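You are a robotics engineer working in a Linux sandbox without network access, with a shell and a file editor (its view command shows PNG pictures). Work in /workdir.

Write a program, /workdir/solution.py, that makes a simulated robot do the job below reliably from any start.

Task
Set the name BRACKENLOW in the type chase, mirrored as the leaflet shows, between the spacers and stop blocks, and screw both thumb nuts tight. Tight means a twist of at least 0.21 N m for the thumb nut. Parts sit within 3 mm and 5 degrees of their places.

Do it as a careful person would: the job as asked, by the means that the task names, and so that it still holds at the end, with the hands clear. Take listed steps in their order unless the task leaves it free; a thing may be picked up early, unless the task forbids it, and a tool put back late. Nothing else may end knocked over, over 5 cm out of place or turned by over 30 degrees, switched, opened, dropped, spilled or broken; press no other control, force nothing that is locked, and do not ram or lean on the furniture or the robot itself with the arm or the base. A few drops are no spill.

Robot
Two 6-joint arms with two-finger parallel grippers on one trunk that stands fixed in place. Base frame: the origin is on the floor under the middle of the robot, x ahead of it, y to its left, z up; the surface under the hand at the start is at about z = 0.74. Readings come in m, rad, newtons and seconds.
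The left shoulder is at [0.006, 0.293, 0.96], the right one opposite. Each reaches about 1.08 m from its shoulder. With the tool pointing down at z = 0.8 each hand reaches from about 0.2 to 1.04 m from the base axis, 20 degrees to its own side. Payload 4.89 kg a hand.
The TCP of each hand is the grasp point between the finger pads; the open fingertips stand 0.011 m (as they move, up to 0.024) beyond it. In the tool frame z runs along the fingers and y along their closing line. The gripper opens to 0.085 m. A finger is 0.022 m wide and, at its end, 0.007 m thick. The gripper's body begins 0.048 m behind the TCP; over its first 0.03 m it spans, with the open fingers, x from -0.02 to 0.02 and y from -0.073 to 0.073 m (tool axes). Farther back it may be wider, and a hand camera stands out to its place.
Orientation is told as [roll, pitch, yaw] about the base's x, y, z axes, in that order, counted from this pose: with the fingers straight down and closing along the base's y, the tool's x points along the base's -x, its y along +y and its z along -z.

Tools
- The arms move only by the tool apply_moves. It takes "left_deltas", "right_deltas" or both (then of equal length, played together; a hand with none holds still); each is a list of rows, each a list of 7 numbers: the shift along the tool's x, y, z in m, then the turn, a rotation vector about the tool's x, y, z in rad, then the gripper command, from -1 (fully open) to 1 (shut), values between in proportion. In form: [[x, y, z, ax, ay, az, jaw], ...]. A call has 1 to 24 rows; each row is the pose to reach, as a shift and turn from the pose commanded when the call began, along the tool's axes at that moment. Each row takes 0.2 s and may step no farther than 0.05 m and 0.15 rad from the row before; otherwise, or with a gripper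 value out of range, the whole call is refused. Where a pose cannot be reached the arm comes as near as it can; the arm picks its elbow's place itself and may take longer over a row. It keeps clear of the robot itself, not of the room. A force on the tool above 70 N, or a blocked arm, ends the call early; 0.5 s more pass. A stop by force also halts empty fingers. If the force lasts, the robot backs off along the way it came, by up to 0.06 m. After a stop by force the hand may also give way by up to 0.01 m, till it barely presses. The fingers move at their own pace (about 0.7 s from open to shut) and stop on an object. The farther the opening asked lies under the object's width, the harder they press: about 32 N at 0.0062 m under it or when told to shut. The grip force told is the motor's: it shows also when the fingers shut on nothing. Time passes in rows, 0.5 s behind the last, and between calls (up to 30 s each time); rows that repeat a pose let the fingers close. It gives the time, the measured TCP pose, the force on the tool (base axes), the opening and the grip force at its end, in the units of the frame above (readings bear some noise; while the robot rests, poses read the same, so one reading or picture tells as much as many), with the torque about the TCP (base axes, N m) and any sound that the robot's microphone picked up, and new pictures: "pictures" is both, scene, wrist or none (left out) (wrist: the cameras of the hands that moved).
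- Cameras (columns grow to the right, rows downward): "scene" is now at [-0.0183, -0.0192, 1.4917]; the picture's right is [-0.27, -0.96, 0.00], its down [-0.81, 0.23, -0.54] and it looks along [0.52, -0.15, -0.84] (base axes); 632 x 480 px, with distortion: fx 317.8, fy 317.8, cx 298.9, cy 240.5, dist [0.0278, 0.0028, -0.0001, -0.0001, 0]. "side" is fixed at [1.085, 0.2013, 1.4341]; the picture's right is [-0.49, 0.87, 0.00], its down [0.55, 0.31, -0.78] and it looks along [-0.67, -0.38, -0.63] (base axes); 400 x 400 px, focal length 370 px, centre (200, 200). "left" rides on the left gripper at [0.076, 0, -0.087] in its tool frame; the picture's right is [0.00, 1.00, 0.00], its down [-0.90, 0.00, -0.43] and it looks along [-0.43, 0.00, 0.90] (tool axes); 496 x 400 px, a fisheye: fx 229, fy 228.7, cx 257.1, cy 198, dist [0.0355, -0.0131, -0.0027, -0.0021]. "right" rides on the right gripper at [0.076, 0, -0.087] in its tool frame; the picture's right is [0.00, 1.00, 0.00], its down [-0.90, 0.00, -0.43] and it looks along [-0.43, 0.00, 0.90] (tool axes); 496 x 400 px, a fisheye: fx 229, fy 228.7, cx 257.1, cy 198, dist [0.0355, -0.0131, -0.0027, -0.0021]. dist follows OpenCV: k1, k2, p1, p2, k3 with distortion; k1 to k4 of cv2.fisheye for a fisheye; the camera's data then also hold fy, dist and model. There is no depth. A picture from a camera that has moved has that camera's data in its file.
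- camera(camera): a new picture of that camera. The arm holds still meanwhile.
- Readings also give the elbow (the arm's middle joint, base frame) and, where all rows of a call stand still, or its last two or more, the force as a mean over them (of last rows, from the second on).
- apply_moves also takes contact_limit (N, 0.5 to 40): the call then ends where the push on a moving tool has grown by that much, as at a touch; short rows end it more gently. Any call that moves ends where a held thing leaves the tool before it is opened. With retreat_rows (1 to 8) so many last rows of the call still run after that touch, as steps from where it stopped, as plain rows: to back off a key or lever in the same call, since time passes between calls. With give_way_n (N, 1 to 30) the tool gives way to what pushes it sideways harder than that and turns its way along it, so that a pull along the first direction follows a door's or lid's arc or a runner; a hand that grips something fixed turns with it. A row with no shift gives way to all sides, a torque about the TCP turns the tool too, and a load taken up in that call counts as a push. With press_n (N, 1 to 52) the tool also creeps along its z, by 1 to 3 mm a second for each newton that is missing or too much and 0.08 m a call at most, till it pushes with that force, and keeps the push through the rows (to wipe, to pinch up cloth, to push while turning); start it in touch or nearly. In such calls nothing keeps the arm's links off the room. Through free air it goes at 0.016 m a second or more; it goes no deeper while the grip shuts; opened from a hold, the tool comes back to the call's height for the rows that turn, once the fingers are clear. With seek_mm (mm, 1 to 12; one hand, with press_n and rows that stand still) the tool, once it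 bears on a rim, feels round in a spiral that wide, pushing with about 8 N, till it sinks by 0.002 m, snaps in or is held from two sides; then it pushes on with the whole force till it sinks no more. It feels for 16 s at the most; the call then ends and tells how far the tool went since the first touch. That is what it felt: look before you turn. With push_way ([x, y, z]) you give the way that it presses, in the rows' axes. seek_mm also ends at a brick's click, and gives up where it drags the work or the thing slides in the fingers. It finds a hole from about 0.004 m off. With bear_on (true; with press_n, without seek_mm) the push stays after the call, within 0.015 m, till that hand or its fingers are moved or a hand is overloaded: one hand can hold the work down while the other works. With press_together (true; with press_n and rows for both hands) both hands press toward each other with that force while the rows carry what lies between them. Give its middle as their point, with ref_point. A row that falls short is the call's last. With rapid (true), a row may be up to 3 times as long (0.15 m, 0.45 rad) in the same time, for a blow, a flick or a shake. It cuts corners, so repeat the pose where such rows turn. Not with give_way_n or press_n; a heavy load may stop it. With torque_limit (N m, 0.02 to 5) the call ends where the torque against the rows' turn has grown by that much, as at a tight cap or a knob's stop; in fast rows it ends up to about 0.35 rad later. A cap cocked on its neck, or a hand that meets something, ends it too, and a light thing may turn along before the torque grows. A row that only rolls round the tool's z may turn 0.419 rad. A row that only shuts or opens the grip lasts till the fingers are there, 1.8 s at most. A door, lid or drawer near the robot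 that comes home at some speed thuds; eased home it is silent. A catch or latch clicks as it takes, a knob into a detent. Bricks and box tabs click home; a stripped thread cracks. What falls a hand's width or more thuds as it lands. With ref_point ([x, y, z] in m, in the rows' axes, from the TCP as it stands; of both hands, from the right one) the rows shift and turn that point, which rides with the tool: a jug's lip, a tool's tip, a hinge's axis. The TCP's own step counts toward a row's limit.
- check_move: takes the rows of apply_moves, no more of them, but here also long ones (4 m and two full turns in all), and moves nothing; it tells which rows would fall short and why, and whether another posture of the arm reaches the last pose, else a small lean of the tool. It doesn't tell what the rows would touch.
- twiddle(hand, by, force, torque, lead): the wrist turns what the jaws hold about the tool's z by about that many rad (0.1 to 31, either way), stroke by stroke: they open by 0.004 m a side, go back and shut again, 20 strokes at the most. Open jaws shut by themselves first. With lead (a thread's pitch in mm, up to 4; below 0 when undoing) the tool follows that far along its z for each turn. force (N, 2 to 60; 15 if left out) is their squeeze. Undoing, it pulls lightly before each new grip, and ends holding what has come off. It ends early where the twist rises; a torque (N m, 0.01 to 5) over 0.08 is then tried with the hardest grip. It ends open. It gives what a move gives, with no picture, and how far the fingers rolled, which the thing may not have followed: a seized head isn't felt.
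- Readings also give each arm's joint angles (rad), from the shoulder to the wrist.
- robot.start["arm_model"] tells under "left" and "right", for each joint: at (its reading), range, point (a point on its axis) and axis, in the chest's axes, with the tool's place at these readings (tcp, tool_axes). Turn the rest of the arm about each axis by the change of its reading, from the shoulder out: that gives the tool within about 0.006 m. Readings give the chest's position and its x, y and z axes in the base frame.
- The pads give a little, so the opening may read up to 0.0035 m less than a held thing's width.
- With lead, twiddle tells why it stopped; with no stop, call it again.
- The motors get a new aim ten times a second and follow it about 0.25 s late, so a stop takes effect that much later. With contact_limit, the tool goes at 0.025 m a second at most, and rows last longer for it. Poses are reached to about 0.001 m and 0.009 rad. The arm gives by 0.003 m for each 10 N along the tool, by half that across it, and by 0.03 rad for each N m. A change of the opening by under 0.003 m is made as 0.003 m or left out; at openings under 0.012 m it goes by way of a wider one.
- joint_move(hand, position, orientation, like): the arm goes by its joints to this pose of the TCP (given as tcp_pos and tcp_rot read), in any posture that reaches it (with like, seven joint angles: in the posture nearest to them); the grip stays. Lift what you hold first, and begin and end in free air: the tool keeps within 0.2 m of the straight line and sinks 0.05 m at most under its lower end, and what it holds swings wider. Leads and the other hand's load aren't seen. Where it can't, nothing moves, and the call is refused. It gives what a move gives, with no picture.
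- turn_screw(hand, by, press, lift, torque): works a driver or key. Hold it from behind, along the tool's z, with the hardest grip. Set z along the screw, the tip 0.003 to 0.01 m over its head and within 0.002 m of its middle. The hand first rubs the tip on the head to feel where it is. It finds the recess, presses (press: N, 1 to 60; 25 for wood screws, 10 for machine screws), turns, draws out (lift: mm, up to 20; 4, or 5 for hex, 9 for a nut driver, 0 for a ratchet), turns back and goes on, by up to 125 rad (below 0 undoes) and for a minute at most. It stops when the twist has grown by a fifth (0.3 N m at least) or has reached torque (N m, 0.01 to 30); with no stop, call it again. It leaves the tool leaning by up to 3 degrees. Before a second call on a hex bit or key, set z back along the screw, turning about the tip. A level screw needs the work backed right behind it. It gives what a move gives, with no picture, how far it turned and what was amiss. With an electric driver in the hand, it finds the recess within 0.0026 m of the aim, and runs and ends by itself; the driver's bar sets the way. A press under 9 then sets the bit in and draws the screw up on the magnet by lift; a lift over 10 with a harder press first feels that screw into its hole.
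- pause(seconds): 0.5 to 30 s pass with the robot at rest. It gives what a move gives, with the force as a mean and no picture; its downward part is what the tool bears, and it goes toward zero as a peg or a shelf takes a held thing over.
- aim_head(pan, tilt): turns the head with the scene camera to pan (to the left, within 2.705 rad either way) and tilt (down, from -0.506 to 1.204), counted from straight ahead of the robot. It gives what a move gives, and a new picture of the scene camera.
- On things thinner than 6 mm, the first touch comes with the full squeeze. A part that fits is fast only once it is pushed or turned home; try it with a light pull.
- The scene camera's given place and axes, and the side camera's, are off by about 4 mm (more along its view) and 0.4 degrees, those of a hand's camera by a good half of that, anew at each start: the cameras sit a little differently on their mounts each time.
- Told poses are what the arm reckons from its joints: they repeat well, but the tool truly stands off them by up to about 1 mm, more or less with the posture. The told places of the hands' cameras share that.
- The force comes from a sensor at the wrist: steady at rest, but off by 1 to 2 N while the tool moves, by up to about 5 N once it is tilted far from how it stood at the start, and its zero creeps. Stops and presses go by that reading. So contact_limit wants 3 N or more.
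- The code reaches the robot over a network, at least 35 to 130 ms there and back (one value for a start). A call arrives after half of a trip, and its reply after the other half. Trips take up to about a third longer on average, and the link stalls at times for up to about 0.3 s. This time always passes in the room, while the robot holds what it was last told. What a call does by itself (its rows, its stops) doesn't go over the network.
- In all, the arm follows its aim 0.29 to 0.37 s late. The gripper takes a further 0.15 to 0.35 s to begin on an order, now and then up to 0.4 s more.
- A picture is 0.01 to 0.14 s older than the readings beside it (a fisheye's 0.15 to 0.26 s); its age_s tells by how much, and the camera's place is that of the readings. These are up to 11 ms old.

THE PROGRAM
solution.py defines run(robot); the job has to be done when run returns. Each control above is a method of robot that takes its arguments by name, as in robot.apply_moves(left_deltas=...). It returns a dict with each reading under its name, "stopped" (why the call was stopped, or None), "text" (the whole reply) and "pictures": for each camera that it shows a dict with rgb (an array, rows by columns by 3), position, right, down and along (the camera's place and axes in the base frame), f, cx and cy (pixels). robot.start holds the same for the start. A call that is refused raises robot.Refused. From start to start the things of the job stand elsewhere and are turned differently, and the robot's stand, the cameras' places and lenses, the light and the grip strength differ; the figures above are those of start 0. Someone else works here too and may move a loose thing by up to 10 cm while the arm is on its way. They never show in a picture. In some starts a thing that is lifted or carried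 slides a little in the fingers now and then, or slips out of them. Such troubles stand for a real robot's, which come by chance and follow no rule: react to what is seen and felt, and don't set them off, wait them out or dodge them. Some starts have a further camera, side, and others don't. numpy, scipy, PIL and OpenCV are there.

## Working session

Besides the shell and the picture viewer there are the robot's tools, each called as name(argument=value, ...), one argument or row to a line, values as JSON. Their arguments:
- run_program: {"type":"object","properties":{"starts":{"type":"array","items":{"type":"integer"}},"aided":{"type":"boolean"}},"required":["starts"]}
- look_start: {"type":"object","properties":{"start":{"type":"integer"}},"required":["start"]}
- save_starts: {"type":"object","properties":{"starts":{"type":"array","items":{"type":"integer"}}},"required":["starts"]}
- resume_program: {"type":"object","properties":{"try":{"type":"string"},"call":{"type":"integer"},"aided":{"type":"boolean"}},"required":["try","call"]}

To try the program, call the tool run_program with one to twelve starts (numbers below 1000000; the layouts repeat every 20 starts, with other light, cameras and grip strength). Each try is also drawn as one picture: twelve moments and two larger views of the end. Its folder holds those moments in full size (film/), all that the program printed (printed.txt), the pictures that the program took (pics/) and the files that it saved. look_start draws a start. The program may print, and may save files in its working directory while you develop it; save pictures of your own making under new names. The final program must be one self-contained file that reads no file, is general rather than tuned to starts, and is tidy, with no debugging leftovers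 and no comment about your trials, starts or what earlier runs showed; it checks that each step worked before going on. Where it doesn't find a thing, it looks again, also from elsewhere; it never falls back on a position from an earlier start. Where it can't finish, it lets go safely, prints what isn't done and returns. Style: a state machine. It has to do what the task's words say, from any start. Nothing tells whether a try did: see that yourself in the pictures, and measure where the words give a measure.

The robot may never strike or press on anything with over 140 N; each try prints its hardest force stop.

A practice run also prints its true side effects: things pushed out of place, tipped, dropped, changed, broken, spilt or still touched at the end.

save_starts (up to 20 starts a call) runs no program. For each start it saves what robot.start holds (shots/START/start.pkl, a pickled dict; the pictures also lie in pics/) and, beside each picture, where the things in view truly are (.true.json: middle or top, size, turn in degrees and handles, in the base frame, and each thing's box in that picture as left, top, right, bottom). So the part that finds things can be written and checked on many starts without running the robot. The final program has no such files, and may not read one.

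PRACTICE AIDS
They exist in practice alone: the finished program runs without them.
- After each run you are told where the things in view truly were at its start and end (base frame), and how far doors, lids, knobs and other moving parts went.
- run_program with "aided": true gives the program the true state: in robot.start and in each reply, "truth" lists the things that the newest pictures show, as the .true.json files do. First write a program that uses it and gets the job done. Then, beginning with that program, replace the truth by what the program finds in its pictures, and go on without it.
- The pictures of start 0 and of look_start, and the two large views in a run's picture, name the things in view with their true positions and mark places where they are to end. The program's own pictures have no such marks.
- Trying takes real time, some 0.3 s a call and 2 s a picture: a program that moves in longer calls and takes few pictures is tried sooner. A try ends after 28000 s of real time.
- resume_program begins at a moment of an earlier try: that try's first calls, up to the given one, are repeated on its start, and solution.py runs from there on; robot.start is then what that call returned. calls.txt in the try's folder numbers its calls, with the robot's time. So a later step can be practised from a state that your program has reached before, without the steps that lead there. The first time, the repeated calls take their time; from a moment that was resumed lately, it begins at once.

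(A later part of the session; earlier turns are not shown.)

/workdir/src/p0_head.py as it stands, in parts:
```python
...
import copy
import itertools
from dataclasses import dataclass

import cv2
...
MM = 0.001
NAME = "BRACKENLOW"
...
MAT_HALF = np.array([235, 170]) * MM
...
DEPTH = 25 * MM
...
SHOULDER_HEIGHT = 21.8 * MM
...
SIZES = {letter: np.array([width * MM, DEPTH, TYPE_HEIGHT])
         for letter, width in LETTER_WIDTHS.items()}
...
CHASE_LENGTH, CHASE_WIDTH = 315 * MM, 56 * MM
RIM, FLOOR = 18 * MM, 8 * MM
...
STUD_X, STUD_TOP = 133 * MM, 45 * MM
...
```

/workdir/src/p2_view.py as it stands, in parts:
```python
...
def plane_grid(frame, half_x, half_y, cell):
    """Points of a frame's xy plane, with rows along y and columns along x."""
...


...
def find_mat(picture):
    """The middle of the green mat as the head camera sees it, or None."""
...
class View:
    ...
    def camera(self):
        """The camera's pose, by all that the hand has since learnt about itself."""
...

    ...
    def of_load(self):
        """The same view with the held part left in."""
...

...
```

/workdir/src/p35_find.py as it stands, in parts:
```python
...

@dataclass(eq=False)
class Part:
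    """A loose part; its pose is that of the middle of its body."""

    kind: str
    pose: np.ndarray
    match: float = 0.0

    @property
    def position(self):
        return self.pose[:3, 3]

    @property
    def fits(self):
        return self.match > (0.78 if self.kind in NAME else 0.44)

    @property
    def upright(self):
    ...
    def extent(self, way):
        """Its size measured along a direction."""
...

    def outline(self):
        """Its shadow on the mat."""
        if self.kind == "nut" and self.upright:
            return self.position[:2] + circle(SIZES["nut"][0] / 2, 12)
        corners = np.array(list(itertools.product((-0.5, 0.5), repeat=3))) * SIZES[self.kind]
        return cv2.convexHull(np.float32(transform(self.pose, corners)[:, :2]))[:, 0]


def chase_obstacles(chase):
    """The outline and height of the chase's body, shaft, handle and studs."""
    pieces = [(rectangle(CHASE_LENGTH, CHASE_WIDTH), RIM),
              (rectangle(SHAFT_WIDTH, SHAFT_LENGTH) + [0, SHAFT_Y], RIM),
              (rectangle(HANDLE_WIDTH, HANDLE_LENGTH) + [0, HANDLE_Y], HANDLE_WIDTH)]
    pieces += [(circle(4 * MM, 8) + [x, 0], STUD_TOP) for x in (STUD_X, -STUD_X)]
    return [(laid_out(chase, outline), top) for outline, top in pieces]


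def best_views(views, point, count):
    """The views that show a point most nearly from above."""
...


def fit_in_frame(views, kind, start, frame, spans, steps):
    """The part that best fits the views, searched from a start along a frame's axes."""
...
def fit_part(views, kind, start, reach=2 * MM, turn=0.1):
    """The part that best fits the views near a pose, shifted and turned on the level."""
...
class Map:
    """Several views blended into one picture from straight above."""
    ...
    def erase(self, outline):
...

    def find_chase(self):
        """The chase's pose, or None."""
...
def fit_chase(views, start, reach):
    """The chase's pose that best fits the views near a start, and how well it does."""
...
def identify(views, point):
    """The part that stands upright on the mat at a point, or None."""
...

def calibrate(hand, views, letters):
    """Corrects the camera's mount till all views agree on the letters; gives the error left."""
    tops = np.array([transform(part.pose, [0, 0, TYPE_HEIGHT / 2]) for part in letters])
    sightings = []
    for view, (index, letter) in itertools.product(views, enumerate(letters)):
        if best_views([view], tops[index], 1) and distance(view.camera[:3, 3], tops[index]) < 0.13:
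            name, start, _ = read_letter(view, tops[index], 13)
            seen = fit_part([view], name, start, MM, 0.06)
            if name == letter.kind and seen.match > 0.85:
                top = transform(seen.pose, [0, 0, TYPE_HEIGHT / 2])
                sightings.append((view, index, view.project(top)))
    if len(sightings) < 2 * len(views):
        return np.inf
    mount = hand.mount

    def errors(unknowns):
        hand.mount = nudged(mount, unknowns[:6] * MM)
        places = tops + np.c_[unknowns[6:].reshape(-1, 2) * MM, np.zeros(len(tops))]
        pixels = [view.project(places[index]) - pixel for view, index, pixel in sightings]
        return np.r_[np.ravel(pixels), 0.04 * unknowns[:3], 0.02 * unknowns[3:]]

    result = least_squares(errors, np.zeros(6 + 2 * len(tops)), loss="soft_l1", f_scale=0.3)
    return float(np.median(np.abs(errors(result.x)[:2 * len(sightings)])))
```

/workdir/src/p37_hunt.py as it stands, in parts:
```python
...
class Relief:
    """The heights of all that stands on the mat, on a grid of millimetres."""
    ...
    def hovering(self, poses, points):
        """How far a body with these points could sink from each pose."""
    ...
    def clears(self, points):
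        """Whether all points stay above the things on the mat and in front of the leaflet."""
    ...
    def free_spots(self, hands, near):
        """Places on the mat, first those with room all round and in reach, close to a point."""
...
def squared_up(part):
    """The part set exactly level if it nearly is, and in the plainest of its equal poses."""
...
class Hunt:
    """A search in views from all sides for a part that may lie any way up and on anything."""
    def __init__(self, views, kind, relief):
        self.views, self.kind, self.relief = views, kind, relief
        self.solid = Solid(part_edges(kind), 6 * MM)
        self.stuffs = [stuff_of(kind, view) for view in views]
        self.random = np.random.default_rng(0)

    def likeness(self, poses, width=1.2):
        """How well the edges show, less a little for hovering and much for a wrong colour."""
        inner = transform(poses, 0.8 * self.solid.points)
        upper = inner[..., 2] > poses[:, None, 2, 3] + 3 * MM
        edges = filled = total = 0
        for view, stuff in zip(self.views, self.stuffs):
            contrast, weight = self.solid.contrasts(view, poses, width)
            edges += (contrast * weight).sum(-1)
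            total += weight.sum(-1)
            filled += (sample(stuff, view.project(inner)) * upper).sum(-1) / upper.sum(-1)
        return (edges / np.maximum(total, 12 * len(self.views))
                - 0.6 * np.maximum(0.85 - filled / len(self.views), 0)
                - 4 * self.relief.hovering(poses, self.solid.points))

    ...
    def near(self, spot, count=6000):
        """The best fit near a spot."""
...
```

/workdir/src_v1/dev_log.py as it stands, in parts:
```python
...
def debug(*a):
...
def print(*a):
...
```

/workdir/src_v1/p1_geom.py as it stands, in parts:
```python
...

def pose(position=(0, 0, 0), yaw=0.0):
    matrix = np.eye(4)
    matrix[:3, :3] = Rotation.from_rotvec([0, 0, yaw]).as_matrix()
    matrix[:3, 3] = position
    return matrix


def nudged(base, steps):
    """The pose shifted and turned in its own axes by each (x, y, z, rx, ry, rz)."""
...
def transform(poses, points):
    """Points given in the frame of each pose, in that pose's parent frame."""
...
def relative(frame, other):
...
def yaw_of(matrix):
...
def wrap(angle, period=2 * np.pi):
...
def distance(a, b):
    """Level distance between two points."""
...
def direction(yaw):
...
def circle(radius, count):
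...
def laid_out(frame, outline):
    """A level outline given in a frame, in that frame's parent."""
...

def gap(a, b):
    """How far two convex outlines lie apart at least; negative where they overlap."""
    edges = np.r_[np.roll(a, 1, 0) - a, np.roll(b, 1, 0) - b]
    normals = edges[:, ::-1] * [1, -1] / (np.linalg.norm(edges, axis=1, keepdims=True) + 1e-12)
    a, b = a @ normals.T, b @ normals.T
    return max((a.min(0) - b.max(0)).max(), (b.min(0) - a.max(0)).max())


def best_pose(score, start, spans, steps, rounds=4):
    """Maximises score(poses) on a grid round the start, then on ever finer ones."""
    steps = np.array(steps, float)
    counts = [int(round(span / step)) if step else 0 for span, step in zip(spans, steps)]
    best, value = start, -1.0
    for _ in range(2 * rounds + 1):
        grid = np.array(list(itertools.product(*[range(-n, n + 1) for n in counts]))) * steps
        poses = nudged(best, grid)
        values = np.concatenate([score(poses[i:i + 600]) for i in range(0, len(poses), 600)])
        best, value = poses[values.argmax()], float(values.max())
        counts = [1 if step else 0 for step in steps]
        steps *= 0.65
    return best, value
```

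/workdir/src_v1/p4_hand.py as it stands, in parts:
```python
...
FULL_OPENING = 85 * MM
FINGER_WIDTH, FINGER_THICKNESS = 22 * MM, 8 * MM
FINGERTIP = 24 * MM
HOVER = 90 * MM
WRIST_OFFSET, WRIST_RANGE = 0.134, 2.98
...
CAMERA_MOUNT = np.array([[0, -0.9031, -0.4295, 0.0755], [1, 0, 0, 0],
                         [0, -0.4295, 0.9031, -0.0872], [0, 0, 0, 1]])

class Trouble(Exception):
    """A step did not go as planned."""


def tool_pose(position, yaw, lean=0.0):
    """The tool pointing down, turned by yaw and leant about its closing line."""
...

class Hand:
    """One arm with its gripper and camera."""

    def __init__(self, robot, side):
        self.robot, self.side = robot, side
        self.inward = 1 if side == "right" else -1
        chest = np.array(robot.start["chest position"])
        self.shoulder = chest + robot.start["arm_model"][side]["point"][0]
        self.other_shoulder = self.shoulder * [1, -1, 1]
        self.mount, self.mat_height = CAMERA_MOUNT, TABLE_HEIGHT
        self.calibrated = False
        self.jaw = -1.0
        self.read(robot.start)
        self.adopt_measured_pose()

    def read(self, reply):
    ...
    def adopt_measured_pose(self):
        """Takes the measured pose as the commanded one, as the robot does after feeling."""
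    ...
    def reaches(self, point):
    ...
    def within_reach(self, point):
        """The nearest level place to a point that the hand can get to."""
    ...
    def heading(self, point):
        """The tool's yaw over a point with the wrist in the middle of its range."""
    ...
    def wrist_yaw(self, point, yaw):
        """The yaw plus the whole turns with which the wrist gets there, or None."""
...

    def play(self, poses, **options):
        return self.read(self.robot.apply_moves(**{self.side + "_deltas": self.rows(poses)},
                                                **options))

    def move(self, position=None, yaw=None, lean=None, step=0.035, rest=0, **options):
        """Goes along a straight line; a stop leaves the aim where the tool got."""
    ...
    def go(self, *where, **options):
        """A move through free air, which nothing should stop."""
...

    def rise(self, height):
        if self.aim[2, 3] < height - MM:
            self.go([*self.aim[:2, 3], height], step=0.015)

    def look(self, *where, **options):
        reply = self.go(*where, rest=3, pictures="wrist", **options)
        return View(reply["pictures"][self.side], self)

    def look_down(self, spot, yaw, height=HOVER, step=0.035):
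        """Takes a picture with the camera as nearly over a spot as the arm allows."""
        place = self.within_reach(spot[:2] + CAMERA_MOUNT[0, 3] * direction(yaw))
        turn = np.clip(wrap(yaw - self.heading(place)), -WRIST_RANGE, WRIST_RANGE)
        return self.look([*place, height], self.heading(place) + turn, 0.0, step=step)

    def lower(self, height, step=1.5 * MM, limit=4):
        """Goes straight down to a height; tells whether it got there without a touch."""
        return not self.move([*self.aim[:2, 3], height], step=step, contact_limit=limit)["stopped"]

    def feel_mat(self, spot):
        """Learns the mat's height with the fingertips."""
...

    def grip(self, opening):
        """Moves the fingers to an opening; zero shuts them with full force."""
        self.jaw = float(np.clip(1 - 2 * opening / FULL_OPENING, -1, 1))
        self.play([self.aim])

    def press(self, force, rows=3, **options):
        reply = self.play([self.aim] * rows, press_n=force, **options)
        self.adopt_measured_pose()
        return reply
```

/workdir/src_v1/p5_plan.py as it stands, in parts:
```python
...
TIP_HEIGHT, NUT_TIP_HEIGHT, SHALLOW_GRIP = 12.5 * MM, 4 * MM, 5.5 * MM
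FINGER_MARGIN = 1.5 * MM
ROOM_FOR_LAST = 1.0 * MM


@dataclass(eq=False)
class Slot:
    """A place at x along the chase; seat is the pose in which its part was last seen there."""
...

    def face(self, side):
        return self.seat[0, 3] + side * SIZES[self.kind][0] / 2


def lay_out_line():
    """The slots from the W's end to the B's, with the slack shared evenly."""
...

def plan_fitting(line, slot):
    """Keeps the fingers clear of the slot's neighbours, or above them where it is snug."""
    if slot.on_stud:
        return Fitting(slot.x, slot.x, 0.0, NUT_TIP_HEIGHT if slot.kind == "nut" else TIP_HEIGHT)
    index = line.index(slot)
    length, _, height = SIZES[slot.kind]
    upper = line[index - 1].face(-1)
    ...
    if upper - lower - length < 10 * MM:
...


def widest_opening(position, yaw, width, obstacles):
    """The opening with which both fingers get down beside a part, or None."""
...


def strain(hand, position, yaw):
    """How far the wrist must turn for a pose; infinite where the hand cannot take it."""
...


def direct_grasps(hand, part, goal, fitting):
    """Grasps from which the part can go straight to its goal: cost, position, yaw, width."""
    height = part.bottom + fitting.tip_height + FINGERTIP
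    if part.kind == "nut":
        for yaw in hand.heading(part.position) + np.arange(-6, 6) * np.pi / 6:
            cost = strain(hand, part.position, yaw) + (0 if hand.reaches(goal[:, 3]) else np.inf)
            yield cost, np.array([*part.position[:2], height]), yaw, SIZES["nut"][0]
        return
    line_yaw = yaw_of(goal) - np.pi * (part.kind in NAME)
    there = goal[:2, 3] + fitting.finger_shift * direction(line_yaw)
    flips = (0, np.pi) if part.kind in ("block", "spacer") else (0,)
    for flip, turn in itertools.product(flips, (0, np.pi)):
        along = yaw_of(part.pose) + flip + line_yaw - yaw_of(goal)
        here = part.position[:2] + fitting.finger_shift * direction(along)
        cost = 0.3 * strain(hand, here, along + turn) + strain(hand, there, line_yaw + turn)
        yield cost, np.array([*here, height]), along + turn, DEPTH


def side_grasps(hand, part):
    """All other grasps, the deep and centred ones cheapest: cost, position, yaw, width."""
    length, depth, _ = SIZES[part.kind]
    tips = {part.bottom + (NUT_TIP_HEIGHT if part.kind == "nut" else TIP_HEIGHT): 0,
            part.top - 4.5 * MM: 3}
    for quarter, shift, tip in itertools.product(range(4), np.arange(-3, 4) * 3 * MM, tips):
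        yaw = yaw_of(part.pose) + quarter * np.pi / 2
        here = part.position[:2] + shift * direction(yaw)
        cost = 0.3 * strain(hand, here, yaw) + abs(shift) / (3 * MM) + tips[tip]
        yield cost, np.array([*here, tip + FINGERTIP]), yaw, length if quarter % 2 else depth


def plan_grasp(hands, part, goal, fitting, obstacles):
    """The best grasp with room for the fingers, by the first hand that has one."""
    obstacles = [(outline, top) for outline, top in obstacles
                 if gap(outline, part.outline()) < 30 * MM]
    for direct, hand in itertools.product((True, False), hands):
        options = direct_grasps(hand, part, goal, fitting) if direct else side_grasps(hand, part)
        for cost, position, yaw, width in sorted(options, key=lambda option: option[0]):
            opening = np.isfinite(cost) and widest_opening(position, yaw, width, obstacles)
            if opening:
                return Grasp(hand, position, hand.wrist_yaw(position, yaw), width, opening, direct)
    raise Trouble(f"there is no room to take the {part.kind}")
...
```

```bash
cd /workdir && python - <<'EOF'
def sub(p,old,new,n=1):
    s=open(p).read(); assert s.count(old)==n,(p,old[:40],s.count(old)); open(p,'w').write(s.replace(old,new))
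def between(p,a,b,new):
    s=open(p).read(); i=s.index(a); j=s.index(b,i) if b else len(s); open(p,'w').write(s[:i]+new+s[j:])
p='src/p37_hunt.py'
sub(p,'''        self.stuffs = [''','''        self.body = np.r_[self.solid.points, 0.6 * BOX * SIZES[kind], 0.3 * BOX * [1, 1, 2] * SIZES[kind]]
        self.stuffs = [''')
sub(p,'self.relief.hovering(poses, self.solid.points)','self.relief.hovering(poses, self.body)',2)
sub(p,"0.6 * BOX * SIZES[kind], 0.3 * BOX * [1, 1, 2] * SIZES[kind]]","0.5 * BOX * SIZES[kind]]")
sub('src/p1_geom.py','''def pose(position''','''BOX = np.array(list(itertools.product((-0.5, 0.5), repeat=3)))


def pose(position''')
between('src/p35_find.py','        corners = np.array(list(itertools','\n\n\ndef chase_obstacles','''        corners = transform(self.pose, BOX * SIZES[self.kind])
        return cv2.convexHull(np.float32(corners[:, :2]))[:, 0]''')
between('src/p1_geom.py','def gap(a, b)','def best_pose','')

p='src/p4_hand.py'
sub(p,'''FINGER_WIDTH, FINGER_THICKNESS = 22 * MM, 8 * MM
FINGERTIP = 24 * MM
''','''FINGER_WIDTH, FINGERTIP = 22 * MM, 24 * MM
''')
sub(p,'''

class Trouble(Exception):''','''
# Sections through fingers, gripper and wrist: distance from the tips, half width, thickness.
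PROFILE = np.array([[0, 11, 8], [20, 11, 20], [38, 14, 24], [55, 20, 40], [72, 20, 50],
                    [102, 40, 40], [230, 50, 50], [315, 130, 130]]) * MM


class Trouble(Exception):''')
sub(p,'''class Hand:
''','''def gripper_points(width, opening):
    """Points in the tool's frame of all that the hand fills as it closes on a width."""
    points = [plane_grid(pose([0.07, 0, -0.07]), 0.03, 0.025, 0.005).reshape(-1, 3)]
    for back in np.r_[0:45:3, 45:120:8, 120:316:15] * MM:
        half, thickness = (np.interp(back, PROFILE[:, 0], PROFILE[:, k]) for k in (1, 2))
        ys = np.linspace(width / 2 if back < 45 * MM else 0, opening / 2 + thickness, 8)
        grid = np.meshgrid(np.linspace(-half, half, 12), np.r_[ys, -ys], FINGERTIP - back)
        points.append(np.stack(grid, -1).reshape(-1, 3))
    return np.concatenate(points)


class Hand:
''')
sub(p,'''        self.calibrated = False
''','''        self.calibrated = False
        self.least_y = -np.inf
''')
sub(p,'''    def play(self, poses, **options):
        return self.read(self.robot.apply_moves(**{self.side + "_deltas": self.rows(poses)},
                                                **options))
''','''    def can_go(self, position, yaw, lean):
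        """Asks the robot whether the arm gets to a pose."""
        path = self.path(position, yaw, lean, 0.035)[::-4][::-1]
        rows = self.rows([tool_pose(row[:3], *row[3:]) for row in path])
        return "fall short" not in self.robot.check_move(**{self.side + "_deltas": rows})["text"]

    def play(self, poses, **options):
        loaded = self.holding
        reply = self.read(self.robot.apply_moves(**{self.side + "_deltas": self.rows(poses)},
                                                 **options))
        if loaded and (not self.holding or "left the tool" in (reply["stopped"] or "")):
            self.loaded = False
            self.adopt_measured_pose()
            raise Trouble(f"the part has slipped out of the {self.side} hand")
        return reply
''')
sub(p,'''        loaded = self.holding
        reply''','''        reply''')
sub(p,'''        if loaded and (not self.holding or "left the tool" in (reply["stopped"] or "")):
            self.loaded = False
''','''        if self.holding and (self.opening < 8 * MM or "left the tool" in (reply["stopped"] or "")):
            self.holding = False
''')
sub(p,'''        self.jaw = -1.0
''','''        self.jaw, self.holding = -1.0, False
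''')
between(p,'    @property\n    def holding','    def press','''    def grip(self, opening):
        """Moves the fingers to an opening; zero shuts them with full force."""
        self.jaw, self.holding = float(np.clip(1 - 2 * opening / FULL_OPENING, -1, 1)), False
        self.play([self.aim])
        self.holding = opening == 0 and self.opening > 8 * MM

    def twiddle(self, by, **options):
        reply = self.read(self.robot.twiddle(hand=self.side, by=by, force=20, **options))
        self.adopt_measured_pose()
        self.jaw, self.holding = 1 - 2 * self.opening / FULL_OPENING, False
        return reply

''')
sub(p,'''    def rise(self, height):
        if self.aim[2, 3] < height - MM:
            self.go([*self.aim[:2, 3], height], step=0.015)
''','''    def rise(self, height):
        """Goes straight up if it is lower than a height, then points straight down."""
        if self.aim[2, 3] < height - MM:
            self.go([*self.aim[:2, 3], height], step=0.015)
        if abs(self.lean) > 0.05:
            self.go(lean=0.0)
''')
sub(p,'''        place = self.within_reach(spot[:2] + CAMERA_MOUNT[0, 3] * direction(yaw))
''','''        place = spot[:2] + CAMERA_MOUNT[0, 3] * direction(yaw)
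        place = self.within_reach(np.maximum(place, [-np.inf, self.least_y]))
''')
sub(p,'''    def lower(self, height''','''    def look_round(self, spot):
        """Takes pictures of a spot from six sides and from above."""
        views = []
        for turn, sides in ((-1.05, (1, -1)), (0, (-1, 0, 1)), (1.05, (1, -1))):
            yaw = self.heading(spot) + turn
            views += [self.look_down(spot[:2] + 0.11 * side * direction(yaw + np.pi / 2), yaw)
                      for side in sides]
        return views

    def lower(self, height''')

p='src/p5_plan.py'
sub(p,'''ROOM_FOR_LAST = 1.0 * MM
''','''ROOM_FOR_LAST = 1.0 * MM
LEAN_RANGE = (-0.5, 1.0)
''')
between(p,'@dataclass\nclass Grasp','def plan_fitting','''@dataclass
class Grasp:
    """Where a hand takes a part; unless direct, it serves to set it aside at rest_lean."""

    hand: Hand
    position: np.ndarray
    yaw: float
    width: float
    cost: float
    direct: bool
    lean: float = 0.0
    rest_lean: float = 0.0
    opening: float = FULL_OPENING


''')
between(p,'def widest_opening','def strain','')
between(p,'def direct_grasps',None,'''def direct_grasps(hand, part, goal, fitting):
    """Grasps from which an upright part can go straight to its goal."""
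    height = part.bottom + fitting.tip_height + FINGERTIP
    if part.kind == "nut":
        for yaw in hand.heading(part.position) + np.arange(-6, 6) * np.pi / 6:
            cost = strain(hand, part.position, yaw) + (0 if hand.reaches(goal[:, 3]) else np.inf)
            yield Grasp(hand, np.array([*part.position[:2], height]), yaw, SIZES["nut"][0], cost, True)
        return
    line_yaw = yaw_of(goal) - np.pi * (part.kind in NAME)
    there = goal[:2, 3] + fitting.finger_shift * direction(line_yaw)
    flips = (0,) if part.kind in NAME else (0, np.pi)
    for flip, turn in itertools.product(flips, (0, np.pi)):
        along = yaw_of(part.pose) + flip + line_yaw - yaw_of(goal)
        here = part.position[:2] + fitting.finger_shift * direction(along)
        cost = 0.3 * strain(hand, here, along + turn) + strain(hand, there, line_yaw + turn)
        yield Grasp(hand, np.array([*here, height]), along + turn, DEPTH, cost, True)


def plan_roll(part, axis, yaw, lean):
    """For a part held across one of its axes: the lean at which it comes down flat and
    most nearly upright, and the quarter turns that it then still needs."""
    up = part.pose[:3, 0 if axis == 2 else 2]
    tipped = np.arctan2(-up[:2] @ direction(yaw), up[2])
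    options = []
    for quarters in range(-2, 3):
        wanted = lean + tipped - quarters * np.pi / 2
        rest_lean = float(np.clip(wanted, *LEAN_RANGE))
        left = abs(quarters) % 2 if part.kind in ("block", "spacer") else abs(quarters)
        if abs(wanted - rest_lean) < 0.3:
            options.append((1 if axis == 2 else left, abs(rest_lean), rest_lean))
    left, _, rest_lean = min(options)
    return rest_lean, left


def side_grasps(hand, part):
    """Grasps for setting a part aside; those that right it, and deep, centred ones are cheap."""
    for axis, sign, lean in itertools.product(range(3), (1, -1), (0.0, LEAN_RANGE[0])):
        closing = sign * part.pose[:3, axis]
        if abs(closing[2]) > 0.6:
            continue
        yaw = np.arctan2(closing[1], closing[0]) - np.pi / 2
        width = part.extent([*direction(yaw + np.pi / 2), 0])
        rest_lean, left = plan_roll(part, axis, yaw, lean)
        tool = tool_pose(part.position, yaw, lean)
        for shift, bite in itertools.product(np.arange(-3, 4) * 3 * MM, (13, 10, 7, 4.5)):
            position = transform(tool, [shift, 0, bite * MM - part.half_height - FINGERTIP])
            cost = (20 * left + 10 * abs(closing[2]) + 4 * abs(lean) + abs(rest_lean) + 30 / bite
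                    + abs(shift) / (3 * MM) + 0.3 * strain(hand, position, yaw))
            yield Grasp(hand, position, yaw, width, cost, False, lean, rest_lean)


def best_grasp(grasps, relief):
    """The cheapest grasp with room for the hand, opened as wide as may be; or None."""
    for grasp in sorted(grasps, key=lambda grasp: grasp.cost):
        tool = tool_pose(grasp.position, grasp.yaw, grasp.lean)
        for play in (5 * MM, 3.5 * MM, 2 * MM) if np.isfinite(grasp.cost) else ():
            grasp.opening = grasp.width + 2 * play
            if relief.clears(transform(tool, gripper_points(grasp.width, grasp.opening))):
                grasp.yaw = grasp.hand.wrist_yaw(grasp.position, grasp.yaw)
                return grasp
    return None


def resting_poses(grasp, kind, held, relief, hands):
    """Yields tool places and yaws that bring a held part down on a free spot of the mat.

    A leaning hand keeps its body away from the leaflet.  An upright one ends an eighth of
    a turn off its heading, so that the wrist can take the part again from every side.
    """
    hand, lean = grasp.hand, grasp.rest_lean
    points = gripper_points(grasp.width, grasp.width + 8 * MM)
    for spot in relief.free_spots(hands, hand.position):
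        wanted = np.copysign(np.pi / 2, lean) if abs(lean) > 0.3 else hand.heading(spot) + np.pi / 4
        for yaw in wanted + np.array([0, -0.35, 0.35]):
            tool = tool_pose([0, 0, 0], yaw, lean)
            part, hull = Part(kind, tool @ held), transform(tool, points)
            position = np.array([*(spot - part.position[:2]), -min(part.bottom, hull[:, 2].min())])
            if np.isfinite(strain(hand, position, yaw)) and relief.clears(hull + position + [0, 0, 3 * MM]):
                yield position, hand.wrist_yaw(position, yaw)
''')
EOF
cat > src/p6_job.py <<'EOF'


# ---------------------------------------------------------------- the job

SURVEY_HEIGHT, OVER_LEAFLET = 103 * MM, 0.36
CARRY_CLEARANCE, CARRY_STEP = 52 * MM, 0.02
REST_PLACES = {"right": (0.55, -0.33, 0.46), "left": (0.5, 0.4, 0.4)}
TOLERANCE = 3 * MM
THREAD_LEAD, THREAD_TOP = 1.25, 40 * MM
NUT_TORQUE, PROOF_TORQUE = 0.3, 0.25
MOST_SETBACKS = 12


class Job:
    """The state machine: each state is a method that returns the next one."""

    def __init__(self, robot):
        self.robot = robot
        self.right, self.left = self.hands = [Hand(robot, "right"), Hand(robot, "left")]
        self.hand = self.left
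        self.line = lay_out_line()
        self.steps = [self.line[0], self.line[-1], *self.line[1:-1],
                      Slot("nut", STUD_X), Slot("nut", -STUD_X)]
        self.mat = self.chase = self.lost_at = None
        self.slot = self.fitting = self.part = self.grasp = self.held = None
        self.loose, self.strays = [], []
        self.row_in_doubt = False
        self.most_placed = self.setbacks = 0

    def run(self):
        state = self.locate_mat
        while state:
            try:
                state = state()
            except (Trouble, self.robot.Refused) as trouble:
                print(f"{state.__name__}: {trouble}")
                self.setbacks += 1
                state = None if state == self.finish else self.recover
            if state and self.setbacks > MOST_SETBACKS:
                state = self.finish
        undone = [slot.kind for slot in self.steps if slot.seat is None]
        print("Not in place: " + ", ".join(undone) if undone else "The name is set and locked.")

    # What is known of the scene.

    def placed(self):
        return [Part(slot.kind, self.chase @ slot.seat) for slot in self.steps
                if slot.seat is not None]

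    def missing(self):
        """The kinds of which fewer parts are known than are still needed."""
        needed = Counter(slot.kind for slot in self.steps if slot.seat is None)
        return list(needed - Counter(part.kind for part in self.loose))

    def relief(self, but=None, strays=()):
        obstacles = [(part.outline(), part.top) for part in self.loose + self.placed()
                     if part is not but]
        obstacles += [(spot[:2] + circle(18 * MM, 8), 32 * MM) for spot in strays]
        return Relief(self.mat, self.chase, obstacles)

    def read_views(self, views):
        """Finds the chase and the loose parts; those moved since work began become strays."""
        overview = Map(views, self.mat)
        chase = overview.find_chase()
        if chase is None:
            raise Trouble("the chase is not to be seen")
        self.chase, self.strays = chase, []
        untouched = self.part is None
        self.loose = [part for part in self.loose if not untouched and still_there(part, views)]
        for outline in [outline for outline, _ in chase_obstacles(chase)] + [
                part.outline() for part in self.loose]:
            overview.erase(outline)
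        for spot in overview.spots():
            part = identify(views, spot) if untouched else None
            if part:
                overview.erase(part.outline())
                self.loose.append(part)
            else:
                self.strays.append(spot)
        debug('found', [(p.kind, p.position[:2].round(3).tolist()) for p in self.loose], 'strays', np.array(self.strays))

    def follow_chase(self, view):
        """Refines the chase's pose from a close view."""
        chase, match = fit_chase([view], self.chase, 2.5 * MM)
        debug('chase', match, relative(self.chase, chase))
        here = [self.slot.x, 0, 0]
        if match < 0.4 or distance(transform(chase, here), transform(self.chase, here)) > 1.5 * MM:
            end = transform(self.chase, [np.copysign(CHASE_LENGTH / 2, self.slot.x), 0, 0])
            other = self.hand.look_down(end, self.hand.yaw, self.hand.aim[2, 3], CARRY_STEP)
            chase, match = fit_chase([view, other], self.chase, 5 * MM)
            debug('chase again', match, relative(self.chase, chase))
            if match < 0.45:
                raise Trouble("the chase is no longer where it was")
        self.chase = chase

    def confirm(self, slot, view):
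        """Whether a view shows the slot's part in its place; if so, notes where it sits."""
        expected = self.chase @ slot.pose()
        seen = fit_part([view], slot.kind, expected, 3.2 * MM)
        debug('seat', seen.kind, seen.match, relative(expected, seen.pose))
        if not seen.fits or distance(seen.position, expected[:, 3]) > TOLERANCE:
            return False
        slot.seat = slot.pose(None if slot.on_stud else relative(self.chase, seen.pose)[0, 3])
        return True

    def plan(self, part, hands):
        """A grasp that takes a part to the slot, else one that sets it aside; or None."""
        relief = self.relief(but=part)
        goal = self.chase @ self.slot.pose(self.fitting.entry)
        options = [side_grasps(hand, part) for hand in hands]
        if part.kind == self.slot.kind and part.stands:
            if part.kind == "O" and part.pose[:3, 0] @ goal[:3, 0] < 0:
                part.pose = part.pose @ pose(yaw=np.pi)
            options[:0] = [direct_grasps(hand, part, goal, self.fitting) for hand in hands]
        return next(filter(None, (best_grasp(grasps, relief) for grasps in options)), None)

    # The hands.

    def park(self, hand):
        hand.rise(OVER_LEAFLET)
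        hand.go(REST_PLACES[hand.side], 0.0, 0.0)

    def take_over(self, hand):
        """Brings a hand over the mat once the other one is out of the way."""
        if hand is not self.hand:
            self.park(self.hand)
            self.hand = hand
        middle = hand.within_reach(self.mat)
        if hand.aim[2, 3] > 0.15:
            hand.rise(OVER_LEAFLET)
            hand.go([*middle, hand.aim[2, 3]], hand.heading(middle), 0.0)
            hand.go([*middle, 0.14])
        if self.chase is not None and not hand.calibrated:
            self.calibrate_hand()

    def calibrate_hand(self, views=()):
        """Feels the mat and looks at the letters from several sides."""
        hand = self.hand
        hand.feel_mat(self.relief(strays=self.strays).free_spots([hand], self.mat)[0])
        letters = [part for part in self.loose + self.placed() if part.kind in NAME and part.upright]
        if len(letters) < 4:
            raise Trouble("too few letters are to be seen")
        middle = np.median([part.position[:2] for part in letters], 0)
        views = list(views)
        for turn, shift in ((-2.3, 0), (-0.8, -0.05), (-0.8, 0.05), (0.8, 0), (2.3, 0)):
            views.append(hand.look_down(middle + [shift, 0], hand.heading(middle) + turn))
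        error = calibrate(hand, views, letters)
        debug('calibrated', hand.side, error, hand.mat_height, relative(CAMERA_MOUNT, hand.mount))
        if error > 0.4:
            raise Trouble(f"the {hand.side} camera's views do not agree")
        hand.calibrated = True

    def carried(self):
        """The held part where the hand is aiming now."""
        return Part(self.part.kind, self.hand.aim @ self.held)

    def height_for(self, bottom):
        """The tool's height at which the held part's foot is at a given height."""
        return self.hand.aim[2, 3] + bottom - self.carried().bottom

    def tool_over_slot(self):
        """The tool's level place and yaw that put the held part over its entry."""
        hand, carried = self.hand, self.carried()
        goal = self.chase @ self.slot.pose(self.fitting.entry)
        count = 1 if carried.kind in NAME else 12 if carried.kind == "nut" else 2
        turns = yaw_of(goal) - yaw_of(carried.pose) + np.arange(count) * 2 * np.pi / count
        offset = hand.aim[:2, 3] - carried.position[:2]
        options = [(laid_out(pose(goal[:3, 3], turn), offset), hand.yaw + turn) for turn in turns]
        if self.fitting.finger_shift:
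            wanted = goal[:2, 3] + self.fitting.finger_shift * self.chase[:2, 0]
            options = [min(options, key=lambda option: distance(option[0], wanted))]
        place, yaw = min(options, key=lambda option: strain(hand, *option))
        return place, hand.heading(place) + wrap(yaw - hand.heading(place))

    def release(self):
        self.hand.grip(self.grasp.width + 8 * MM)
        self.hand.rise(HOVER)

    # The states that find things.

    def locate_mat(self):
        picture = self.robot.start["pictures"]["scene"]
        for pan in (-0.3, 0.0, -0.6, 0.4):
            self.mat = find_mat(picture)
            if self.mat is not None:
                for hand in self.hands:
                    hand.least_y = self.mat[1] - MAT_HALF[1] + 20 * MM
                return self.survey
            for hand in self.hands:
                self.park(hand)
            picture = self.robot.aim_head(pan=pan, tilt=1.0)["pictures"]["scene"]
        raise Trouble("the mat is not to be seen")

    def survey(self):
        """Looks over the whole mat, from slightly other places after each setback."""
        self.take_over(self.right)
        self.hand.grip(FULL_OPENING)
        middle = self.mat + 0.015 * direction(2.4 * self.setbacks + np.pi)
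        xs = np.linspace(-0.17, 0.18, 4)
        spots = [(x, -0.07) for x in xs[::-1]] + [(x, 0.08) for x in xs]
        views = [self.hand.look_down(middle + spot, 0.0, SURVEY_HEIGHT) for spot in spots]
        if not self.hand.calibrated:
            self.read_views(views)
            self.calibrate_hand(views)
        self.read_views(views)
        self.row_in_doubt = bool(self.placed())
        return self.choose

    def search(self):
        """Looks from all sides at each place where a missing part may lie, the nearest first."""
        spots = self.strays + [transform(self.chase, [x, 0, 0])
                               for x in np.linspace(-STUD_X, STUD_X, 6)]
        if self.lost_at is not None:
            spots = sorted(spots + [self.lost_at], key=lambda spot: distance(spot, self.lost_at))
        relief, found = self.relief(), []
        while spots and not any(part.match > 0.53 for part in found):
            spot = spots[0]
            spots = [other for other in spots if distance(other, spot) > 20 * MM]
            self.take_over(min(self.hands, key=lambda hand: distance(hand.within_reach(spot), spot)))
            self.hand.grip(FULL_OPENING)
            views = self.hand.look_round(spot)
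            found += [Hunt(views, kind, relief).near(spot) for kind in self.missing()]
            debug('hunt', spot, found[-1].kind, found[-1].match, found[-1].pose)
        part = max(found, key=lambda part: part.match)
        if part.match < 0.46:
            raise Trouble("not to be found: " + ", ".join(self.missing()))
        self.strays = [spot for spot in self.strays if distance(spot, part.position) > 25 * MM]
        for slot in self.steps:
            if slot.seat is None and slot.takes(part.kind, relative(self.chase, part.pose)):
                if slot.kind == "nut":
                    self.slot, self.part = slot, part
                    return self.regrip_nut
                slot.seat = slot.pose(relative(self.chase, part.pose)[0, 3])
                self.row_in_doubt = False
                return self.choose
        self.loose.append(part)
        return self.choose

    def inspect_row(self):
        """Looks along the chase for parts that have been knocked out of their places."""
        self.row_in_doubt = False
        self.hand.grip(FULL_OPENING)
        slots = [slot for slot in self.line[1:-1] if slot.seat is not None]
        views = []
        for slot in slots:
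            spot = transform(self.chase, [slot.x, 0.07, 0])
            if not views or distance(views[-1].camera[:3, 3], spot) > 40 * MM:
                views.append(self.hand.look_down(spot - 0.025 * self.chase[:3, 0], yaw_of(self.chase)))
            if not self.confirm(slot, views[-1]):
                self.slot, slot.seat = slot, None
                return self.check_seat
        return self.choose

    # The states that move parts.

    def choose(self):
        """Picks the next step, a part and a grasp; what has fallen is put right first."""
        if len(self.placed()) > self.most_placed:
            self.most_placed, self.setbacks = len(self.placed()), 0
        if self.missing():
            return self.search
        fallen = [part for part in self.loose if not part.stands]
        if self.row_in_doubt and not fallen:
            return self.inspect_row
        self.slot = next((slot for slot in self.steps if slot.seat is None), None)
        if self.slot is None:
            return self.finish
        self.fitting = plan_fitting(self.line, self.slot)
        goal = transform(self.chase, [self.slot.x, 0, 0])
        wanted = min(fallen or [part for part in self.loose if part.kind == self.slot.kind],
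                     key=lambda part: distance(part.position, goal))
        neighbours = [part for part in self.loose if distance(part.position, wanted.position) < 0.05]
        for self.part in sorted(neighbours, key=lambda part: distance(part.position, wanted.position)):
            self.grasp = self.plan(self.part, self.hands)
            if self.grasp:
                self.take_over(self.grasp.hand)
                return self.look_at_part if self.part.stands else self.pick
        raise Trouble(f"there is no room to take the {wanted.kind}")

    def look_at_part(self):
        """Makes sure that the part is still there and plans the grasp from close by."""
        spot = self.part.position[:2] - 0.02 * direction(self.grasp.yaw)
        view = self.hand.look_down(spot, self.grasp.yaw)
        seen = fit_part([view], self.part.kind, self.part.pose, 3.2 * MM, 0.12)
        debug('look', seen.kind, seen.match, relative(self.part.pose, seen.pose))
        if not seen.fits:
            self.loose.remove(self.part)
            raise Trouble(f"the {seen.kind} is no longer where it was")
        self.part.pose = seen.pose
        self.grasp = self.plan(self.part, [self.hand])
        if not self.grasp:
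            self.setbacks += 1
            return self.choose
        return self.pick

    def pick(self):
        hand, grasp, part = self.hand, self.grasp, self.part
        hand.go([*grasp.position[:2], max(HOVER, part.top + FINGERTIP + 15 * MM)], grasp.yaw)
        hand.grip(grasp.opening)
        if grasp.lean:
            hand.go(lean=grasp.lean)
        self.loose.remove(part)
        if not (hand.lower(part.top + FINGERTIP + 6 * MM, 5 * MM)
                and hand.lower(grasp.position[2], 2.5 * MM)):
            raise Trouble(f"the fingers met something on the way to the {part.kind}")
        hand.grip(0)
        debug('grip', hand.opening, grasp.width, hand.force, hand.position - grasp.position, grasp.direct, grasp.lean, grasp.rest_lean, grasp.cost)
        least = grasp.width - 3.5 * MM if part.stands else 8 * MM
        if not least < hand.opening < grasp.width + 2 * MM:
            hand.grip(grasp.opening)
            raise Trouble(f"the fingers did not close on the {part.kind}")
        self.held = squeezed(relative(hand.tool, part.pose))
        if part.bottom > 3 * MM and not hand.lower(hand.aim[2, 3] + 8 * MM, limit=10):
            hand.grip(grasp.opening)
            raise Trouble(f"the {part.kind} is stuck")
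        hand.rise(max(HOVER, self.height_for(CARRY_CLEARANCE)))
        return self.carry if grasp.direct else self.set_aside

    def set_aside(self):
        """Puts the held part down on a free spot, rolling it on the way if it has fallen over."""
        hand, lean = self.hand, self.grasp.rest_lean
        self.setbacks += 1
        hand.rise(self.height_for(CARRY_CLEARANCE))
        poses = resting_poses(self.grasp, self.part.kind, self.held,
                              self.relief(strays=self.strays), self.hands)
        position, yaw = next((rest for rest in itertools.islice(poses, 60)
                              if hand.can_go(*rest, lean)), (None, None))
        if position is None:
            self.grasp.rest_lean = self.grasp.lean
            raise Trouble(f"there is no room to put the {self.part.kind} down")
        hand.go([*position[:2], hand.aim[2, 3]], yaw, step=CARRY_STEP)
        hand.go(lean=lean)
        if not hand.lower(position[2] + 10 * MM, 5 * MM):
            self.strays.append(self.carried().position)
            raise Trouble("the free spot is taken")
        hand.lower(position[2] - 6 * MM)
        rested = squared_up(self.carried())
        debug('aside', position, yaw, lean, hand.position - position, hand.force, rested.pose)
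        self.release()
        self.lost_at = rested.position
        if self.part.stands:
            self.loose.append(rested)
        return self.choose

    def carry(self):
        """Takes the part to the chase and looks at it, the chase and the last part set."""
        hand = self.hand
        place, yaw = self.tool_over_slot()
        view = hand.look_down(place - 0.02 * direction(yaw), yaw, hand.aim[2, 3], CARRY_STEP)
        self.follow_chase(view)
        if not self.slot.on_stud:
            before = self.line[self.line.index(self.slot) - 1]
            seen = fit_part([view], before.kind, self.chase @ before.seat, 3.2 * MM)
            debug('before', seen.kind, seen.match, relative(self.chase @ before.seat, seen.pose))
            if not seen.fits or distance(seen.position, (self.chase @ before.seat)[:, 3]) > 2.2 * MM:
                self.put_off = True
                raise Trouble(f"the {before.kind} is no longer where it was set")
        start = hand.tool @ self.held
        seen = fit_in_frame([view.of_load()], self.part.kind, start,
                            nudged(hand.tool, [*self.held[:3, 3], 0, 0, 0]),
                            [3 * MM, 0, 0, 0, 0, 0], [0.6 * MM, 0, 0, 0, 0, 0])
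        debug('held', seen.match, relative(start, seen.pose))
        if distance(seen.position, start[:, 3]) > 1.6 * MM and self.setbacks < MOST_SETBACKS / 2:
            print(f"carry: the {self.part.kind} has slid in the fingers")
            return self.set_aside
        return self.start_nut if self.slot.kind == "nut" else self.insert

    def insert(self):
        """Lowers the part into the pocket, feeling for it if need be, and pushes it home."""
        hand, fitting = self.hand, self.fitting
        place, yaw = self.tool_over_slot()
        hand.go([*place, hand.aim[2, 3]], yaw, step=CARRY_STEP)
        depth = FLOOR + (SHOULDER_HEIGHT - fitting.tip_height if fitting.snug else 0.5 * MM)
        if not self.slot.on_stud:
            hand.lower(self.height_for(36 * MM), 4 * MM)
        for seeks_left in (2, 1, 0):
            if hand.lower(self.height_for(depth)) or self.carried().bottom < RIM - 3 * MM:
                break
            debug('stopped at', self.carried().bottom, hand.force, hand.torque)
            if not seeks_left or not (self.slot.on_stud or self.carried().bottom < RIM + 3 * MM):
                raise Trouble(f"the {self.part.kind} does not go into the chase")
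            hand.press(6, seek_mm=2)
            debug('seek', self.carried().bottom, relative(self.chase, self.carried().pose))
        debug('down', hand.force, relative(self.chase, self.carried().pose))
        for _ in range(3):
            left = fitting.home - relative(self.chase, hand.tool @ self.held)[0, 3]
            if fitting.home == fitting.entry or left < 0.55 * MM:
                break
            hand.move(hand.aim[:3, 3] + left * self.chase[:3, 0], step=0.6 * MM, contact_limit=4)
            debug('pushed', fitting.home - relative(self.chase, hand.tool @ self.held)[0, 3], hand.force)
        self.release()
        return self.check_seat

    def check_seat(self):
        """Looks from the side, where a part that stands too high seems out of line."""
        spot = transform(self.chase, [self.slot.x, 0.08, 0])[:2] - 0.02 * direction(self.hand.yaw)
        view = self.hand.look_down(spot, self.hand.yaw)
        self.follow_chase(view)
        if not self.confirm(self.slot, view):
            raise Trouble(f"the {self.slot.kind} does not sit in its place")
        self.row_in_doubt |= self.slot is self.line[-2]
        return self.choose

    # The states that screw the nuts on.

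    def start_nut(self):
        """Sets the nut on its stud and turns it till the thread takes."""
        hand = self.hand
        place, yaw = self.tool_over_slot()
        hand.go([*place, hand.aim[2, 3]], yaw + 1.0, step=CARRY_STEP)
        hand.lower(self.height_for(THREAD_TOP - 2 * MM))
        debug('nut down', self.carried().bottom, hand.force)
        if self.carried().bottom > THREAD_TOP + 2 * MM:
            hand.press(5, seek_mm=2)
            debug('seek', self.carried().bottom, relative(self.chase, self.carried().pose))
        if self.carried().bottom > STUD_TOP - 0.3 * MM and self.setbacks % 2:
            raise Trouble("the nut does not go on its stud")
        hand.play([nudged(hand.aim, [0, 0, 0, 0, 0, 0.2 * k]) for k in range(1, 16)], press_n=4)
        hand.adopt_measured_pose()
        debug('turned', self.carried().bottom, hand.force, hand.torque)
        if self.carried().bottom > THREAD_TOP + 1.5 * MM:
            raise Trouble("the nut does not take the thread")
        self.part = self.carried()
        return self.tighten

    def regrip_nut(self):
        """Puts the open fingers round a nut that was left on its stud."""
        hand, spot = self.hand, self.part.position[:2]
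        hand.go([*spot, HOVER], hand.heading(spot), 0.0)
        hand.grip(40 * MM)
        if not hand.lower(self.part.bottom + NUT_TIP_HEIGHT + FINGERTIP):
            raise Trouble("the fingers met something on the way to the nut")
        return self.tighten

    def tighten(self):
        """Runs the nut down till it is tight, and proves that with a slow second turn."""
        hand = self.hand
        stud = transform(self.chase, [self.slot.x, 0, 0])[:2]
        bottom = min(self.part.bottom, THREAD_TOP)
        for _ in range(8):
            reply = hand.twiddle(25, torque=NUT_TORQUE, lead=THREAD_LEAD)
            bottom -= reply["fingers rolled"] / (2 * np.pi) * THREAD_LEAD * MM
            debug('twiddle', reply['stopped'], reply['fingers rolled'], bottom, relative(self.chase, hand.tool)[:3, 3], hand.lean)
            hand.go([*stud, FLOOR + SIZES["block"][2] + 6 * MM + FINGERTIP], lean=0.0, step=2 * MM)
            if "rose to the torque" not in reply["text"]:
                continue
            if bottom > FLOOR + SIZES["block"][2] + 2.5 * MM:
                return self.unscrew
            hand.grip(0)
            proof = hand.play([nudged(hand.aim, [0, 0, 0, 0, 0, 0.015 * k]) for k in range(1, 16)],
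                              torque_limit=PROOF_TORQUE)
            debug('proof', proof['stopped'], hand.opening, hand.torque, relative(hand.aim, hand.tool))
            hand.adopt_measured_pose()
            hand.grip(40 * MM)
            if "torque grew" in (proof["stopped"] or ""):
                hand.rise(HOVER)
                self.slot.seat = self.slot.pose()
                self.row_in_doubt = self.slot is self.steps[-1]
                return self.choose
        raise Trouble("the nut does not get tight")

    def unscrew(self):
        """Backs a nut that has jammed too early off its thread, to start it afresh."""
        print("tighten: the nut has jammed before it is down")
        self.setbacks += 1
        for _ in range(4):
            if "come off" in self.hand.twiddle(-25, lead=-THREAD_LEAD)["text"]:
                break
        raise Trouble("the nut has to be started again")

    # The states that end a mishap or the job.

    def recover(self):
        """Gets clear, puts down what is held and looks at everything again."""
        hand = self.hand
        self.lost_at = hand.position.copy()
        if hand.holding:
            hand.rise(max(HOVER, self.height_for(CARRY_CLEARANCE)))
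            self.set_aside()
        else:
            hand.grip(min(max(hand.opening + 4 * MM, 20 * MM), FULL_OPENING))
            hand.rise(SURVEY_HEIGHT)
        return self.survey if self.mat is not None else self.locate_mat

    def finish(self):
        """Lets go of what is held once it touches down, and takes the hand away."""
        if self.hand.holding:
            self.hand.lower(self.height_for(-3 * MM))
            self.release()
        self.park(self.hand)


def run(robot):
    Job(robot).run()
EOF
python - <<'EOF'
def sub(p,old,new,n=1):
    s=open(p).read(); assert s.count(old)==n,(p,old[:40],s.count(old)); open(p,'w').write(s.replace(old,new))
sub('src/p6_job.py','                self.put_off = True\n','')
sub('src/p6_job.py','''        if self.carried().bottom > STUD_TOP - 0.3 * MM and self.setbacks % 2:
            raise Trouble("the nut does not go on its stud")
''','')
sub('src/p0_head.py','import itertools\n','import itertools\nfrom collections import Counter\n')
sub('src/p35_find.py','def calibrate(','''def still_there(part, views):
    """Whether a part that stood on the mat is seen standing in the same place."""
    views = best_views(views, part.position, 1)
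    if not (views and part.stands):
        return False
    seen = fit_part(views, part.kind, part.pose)
    debug('still', seen.kind, seen.match, relative(part.pose, seen.pose))
    return seen.fits and distance(seen.position, part.position) < 2.5 * MM


def calibrate(''')
sub('src/p5_plan.py','''    def face(self, side):''','''    def takes(self, kind, seen):
        """Whether a part seen in the chase's frame sits here; a nut may still be screwed up."""
        offset = relative(self.pose(), seen)
        ends = offset[0, 0] if kind in NAME.replace("O", "") else abs(offset[0, 0])
        if kind == "nut":
            return kind == self.kind and offset[2, 2] > 0.97 and np.hypot(*offset[:2, 3]) < 2.5 * MM
        return (kind == self.kind and min(ends, offset[2, 2]) > 0.99
                and np.linalg.norm(offset[:3, 3]) < 2.5 * MM)

    def face(self, side):''')
sub('src/p5_plan.py','''def resting_poses(''','''def squeezed(held):
    """A part's pose in the tool's frame once the fingers have centred and squared it."""
    closing = held[:3, np.abs(held[1, :3]).argmax()]
    turn = Rotation.from_rotvec(np.cross(closing, [0, np.sign(closing[1]), 0]))
    result = pose(held[:3, 3] * [1, 0, 1])
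    result[:3, :3] = turn.as_matrix() @ held[:3, :3]
    return result


def resting_poses(''')
EOF
./build.sh dev && OMP_NUM_THREADS=1 python dev/t11.py false 4 6 7 16 19 21 26 31 35 49 50 55; python dev/t16.py 2>&1 | tail -3; cat truth.py
```

```text
1710 solution.py
4 K K 0.43 spacer 0.07 block 0.01 nut 0.01
6 block K 0.22 spacer 0.52[-16.  96.  18.] block 0.22 nut 0.29
7 R K 0.05 spacer 0.48[138.  -0.  15.] block 0.36 nut 0.40
16 K K 0.18 spacer 0.38 block 0.33 nut 0.36
19 spacer K -0.15 spacer 0.40 block 0.29 nut 0.06
21 K K 0.18 spacer 0.53[139.   0.  15.] block 0.39 nut 0.41
26 block K 0.26 spacer 0.19 block 0.23 nut 0.21
31 spacer K 0.21 spacer 0.45[29.  3. 43.] block 0.35 nut 0.67[29.  1. 39.]
35 K K 0.32 spacer 0.43 block 0.30 nut 0.37
49 spacer K -0.16 spacer 0.45[138.  -2.  15.] block 0.31 nut 0.36
50 C K 0.20 spacer 0.47[-138.   -1.   15.] block 0.33 nut 0.40
55 block K 0.13 spacer 0.22 block 0.09 nut 0.25
    res = self.concatenate(tuple(objs), axis=axis)
ValueError: all the input array dimensions except for the concatenation axis must match exactly, but along dimension 0, the array at index 0 has size 2 and the array at index 1 has size 4
import json,glob
def truth(i):
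    T={}
    for f in sorted(glob.glob(f'shots/{i}/pics/*.true.json')):
        for t in json.load(open(f))['things']:
            T[(t['name'],tuple(t['centre']))]=t
    return sorted(T.values(),key=lambda t:t['name'])
if __name__=='__main__':
    for i in range(20):
        print(i,' | '.join(f"{t['name'].replace('brass letter ','').replace('silver ','').replace('black ','')} {t['centre'][0]:.3f} {t['centre'][1]:.3f} {t['centre'][2]:.3f} {t['yaw']:.0f}"+(f" TILT{t['tilt']}" if t['tilt'] else '') for t in truth(i)))
    print({(t['name'],tuple(t['size']),tuple(t['foot_top_z'])) for i in range(20) for t in truth(i)})
```

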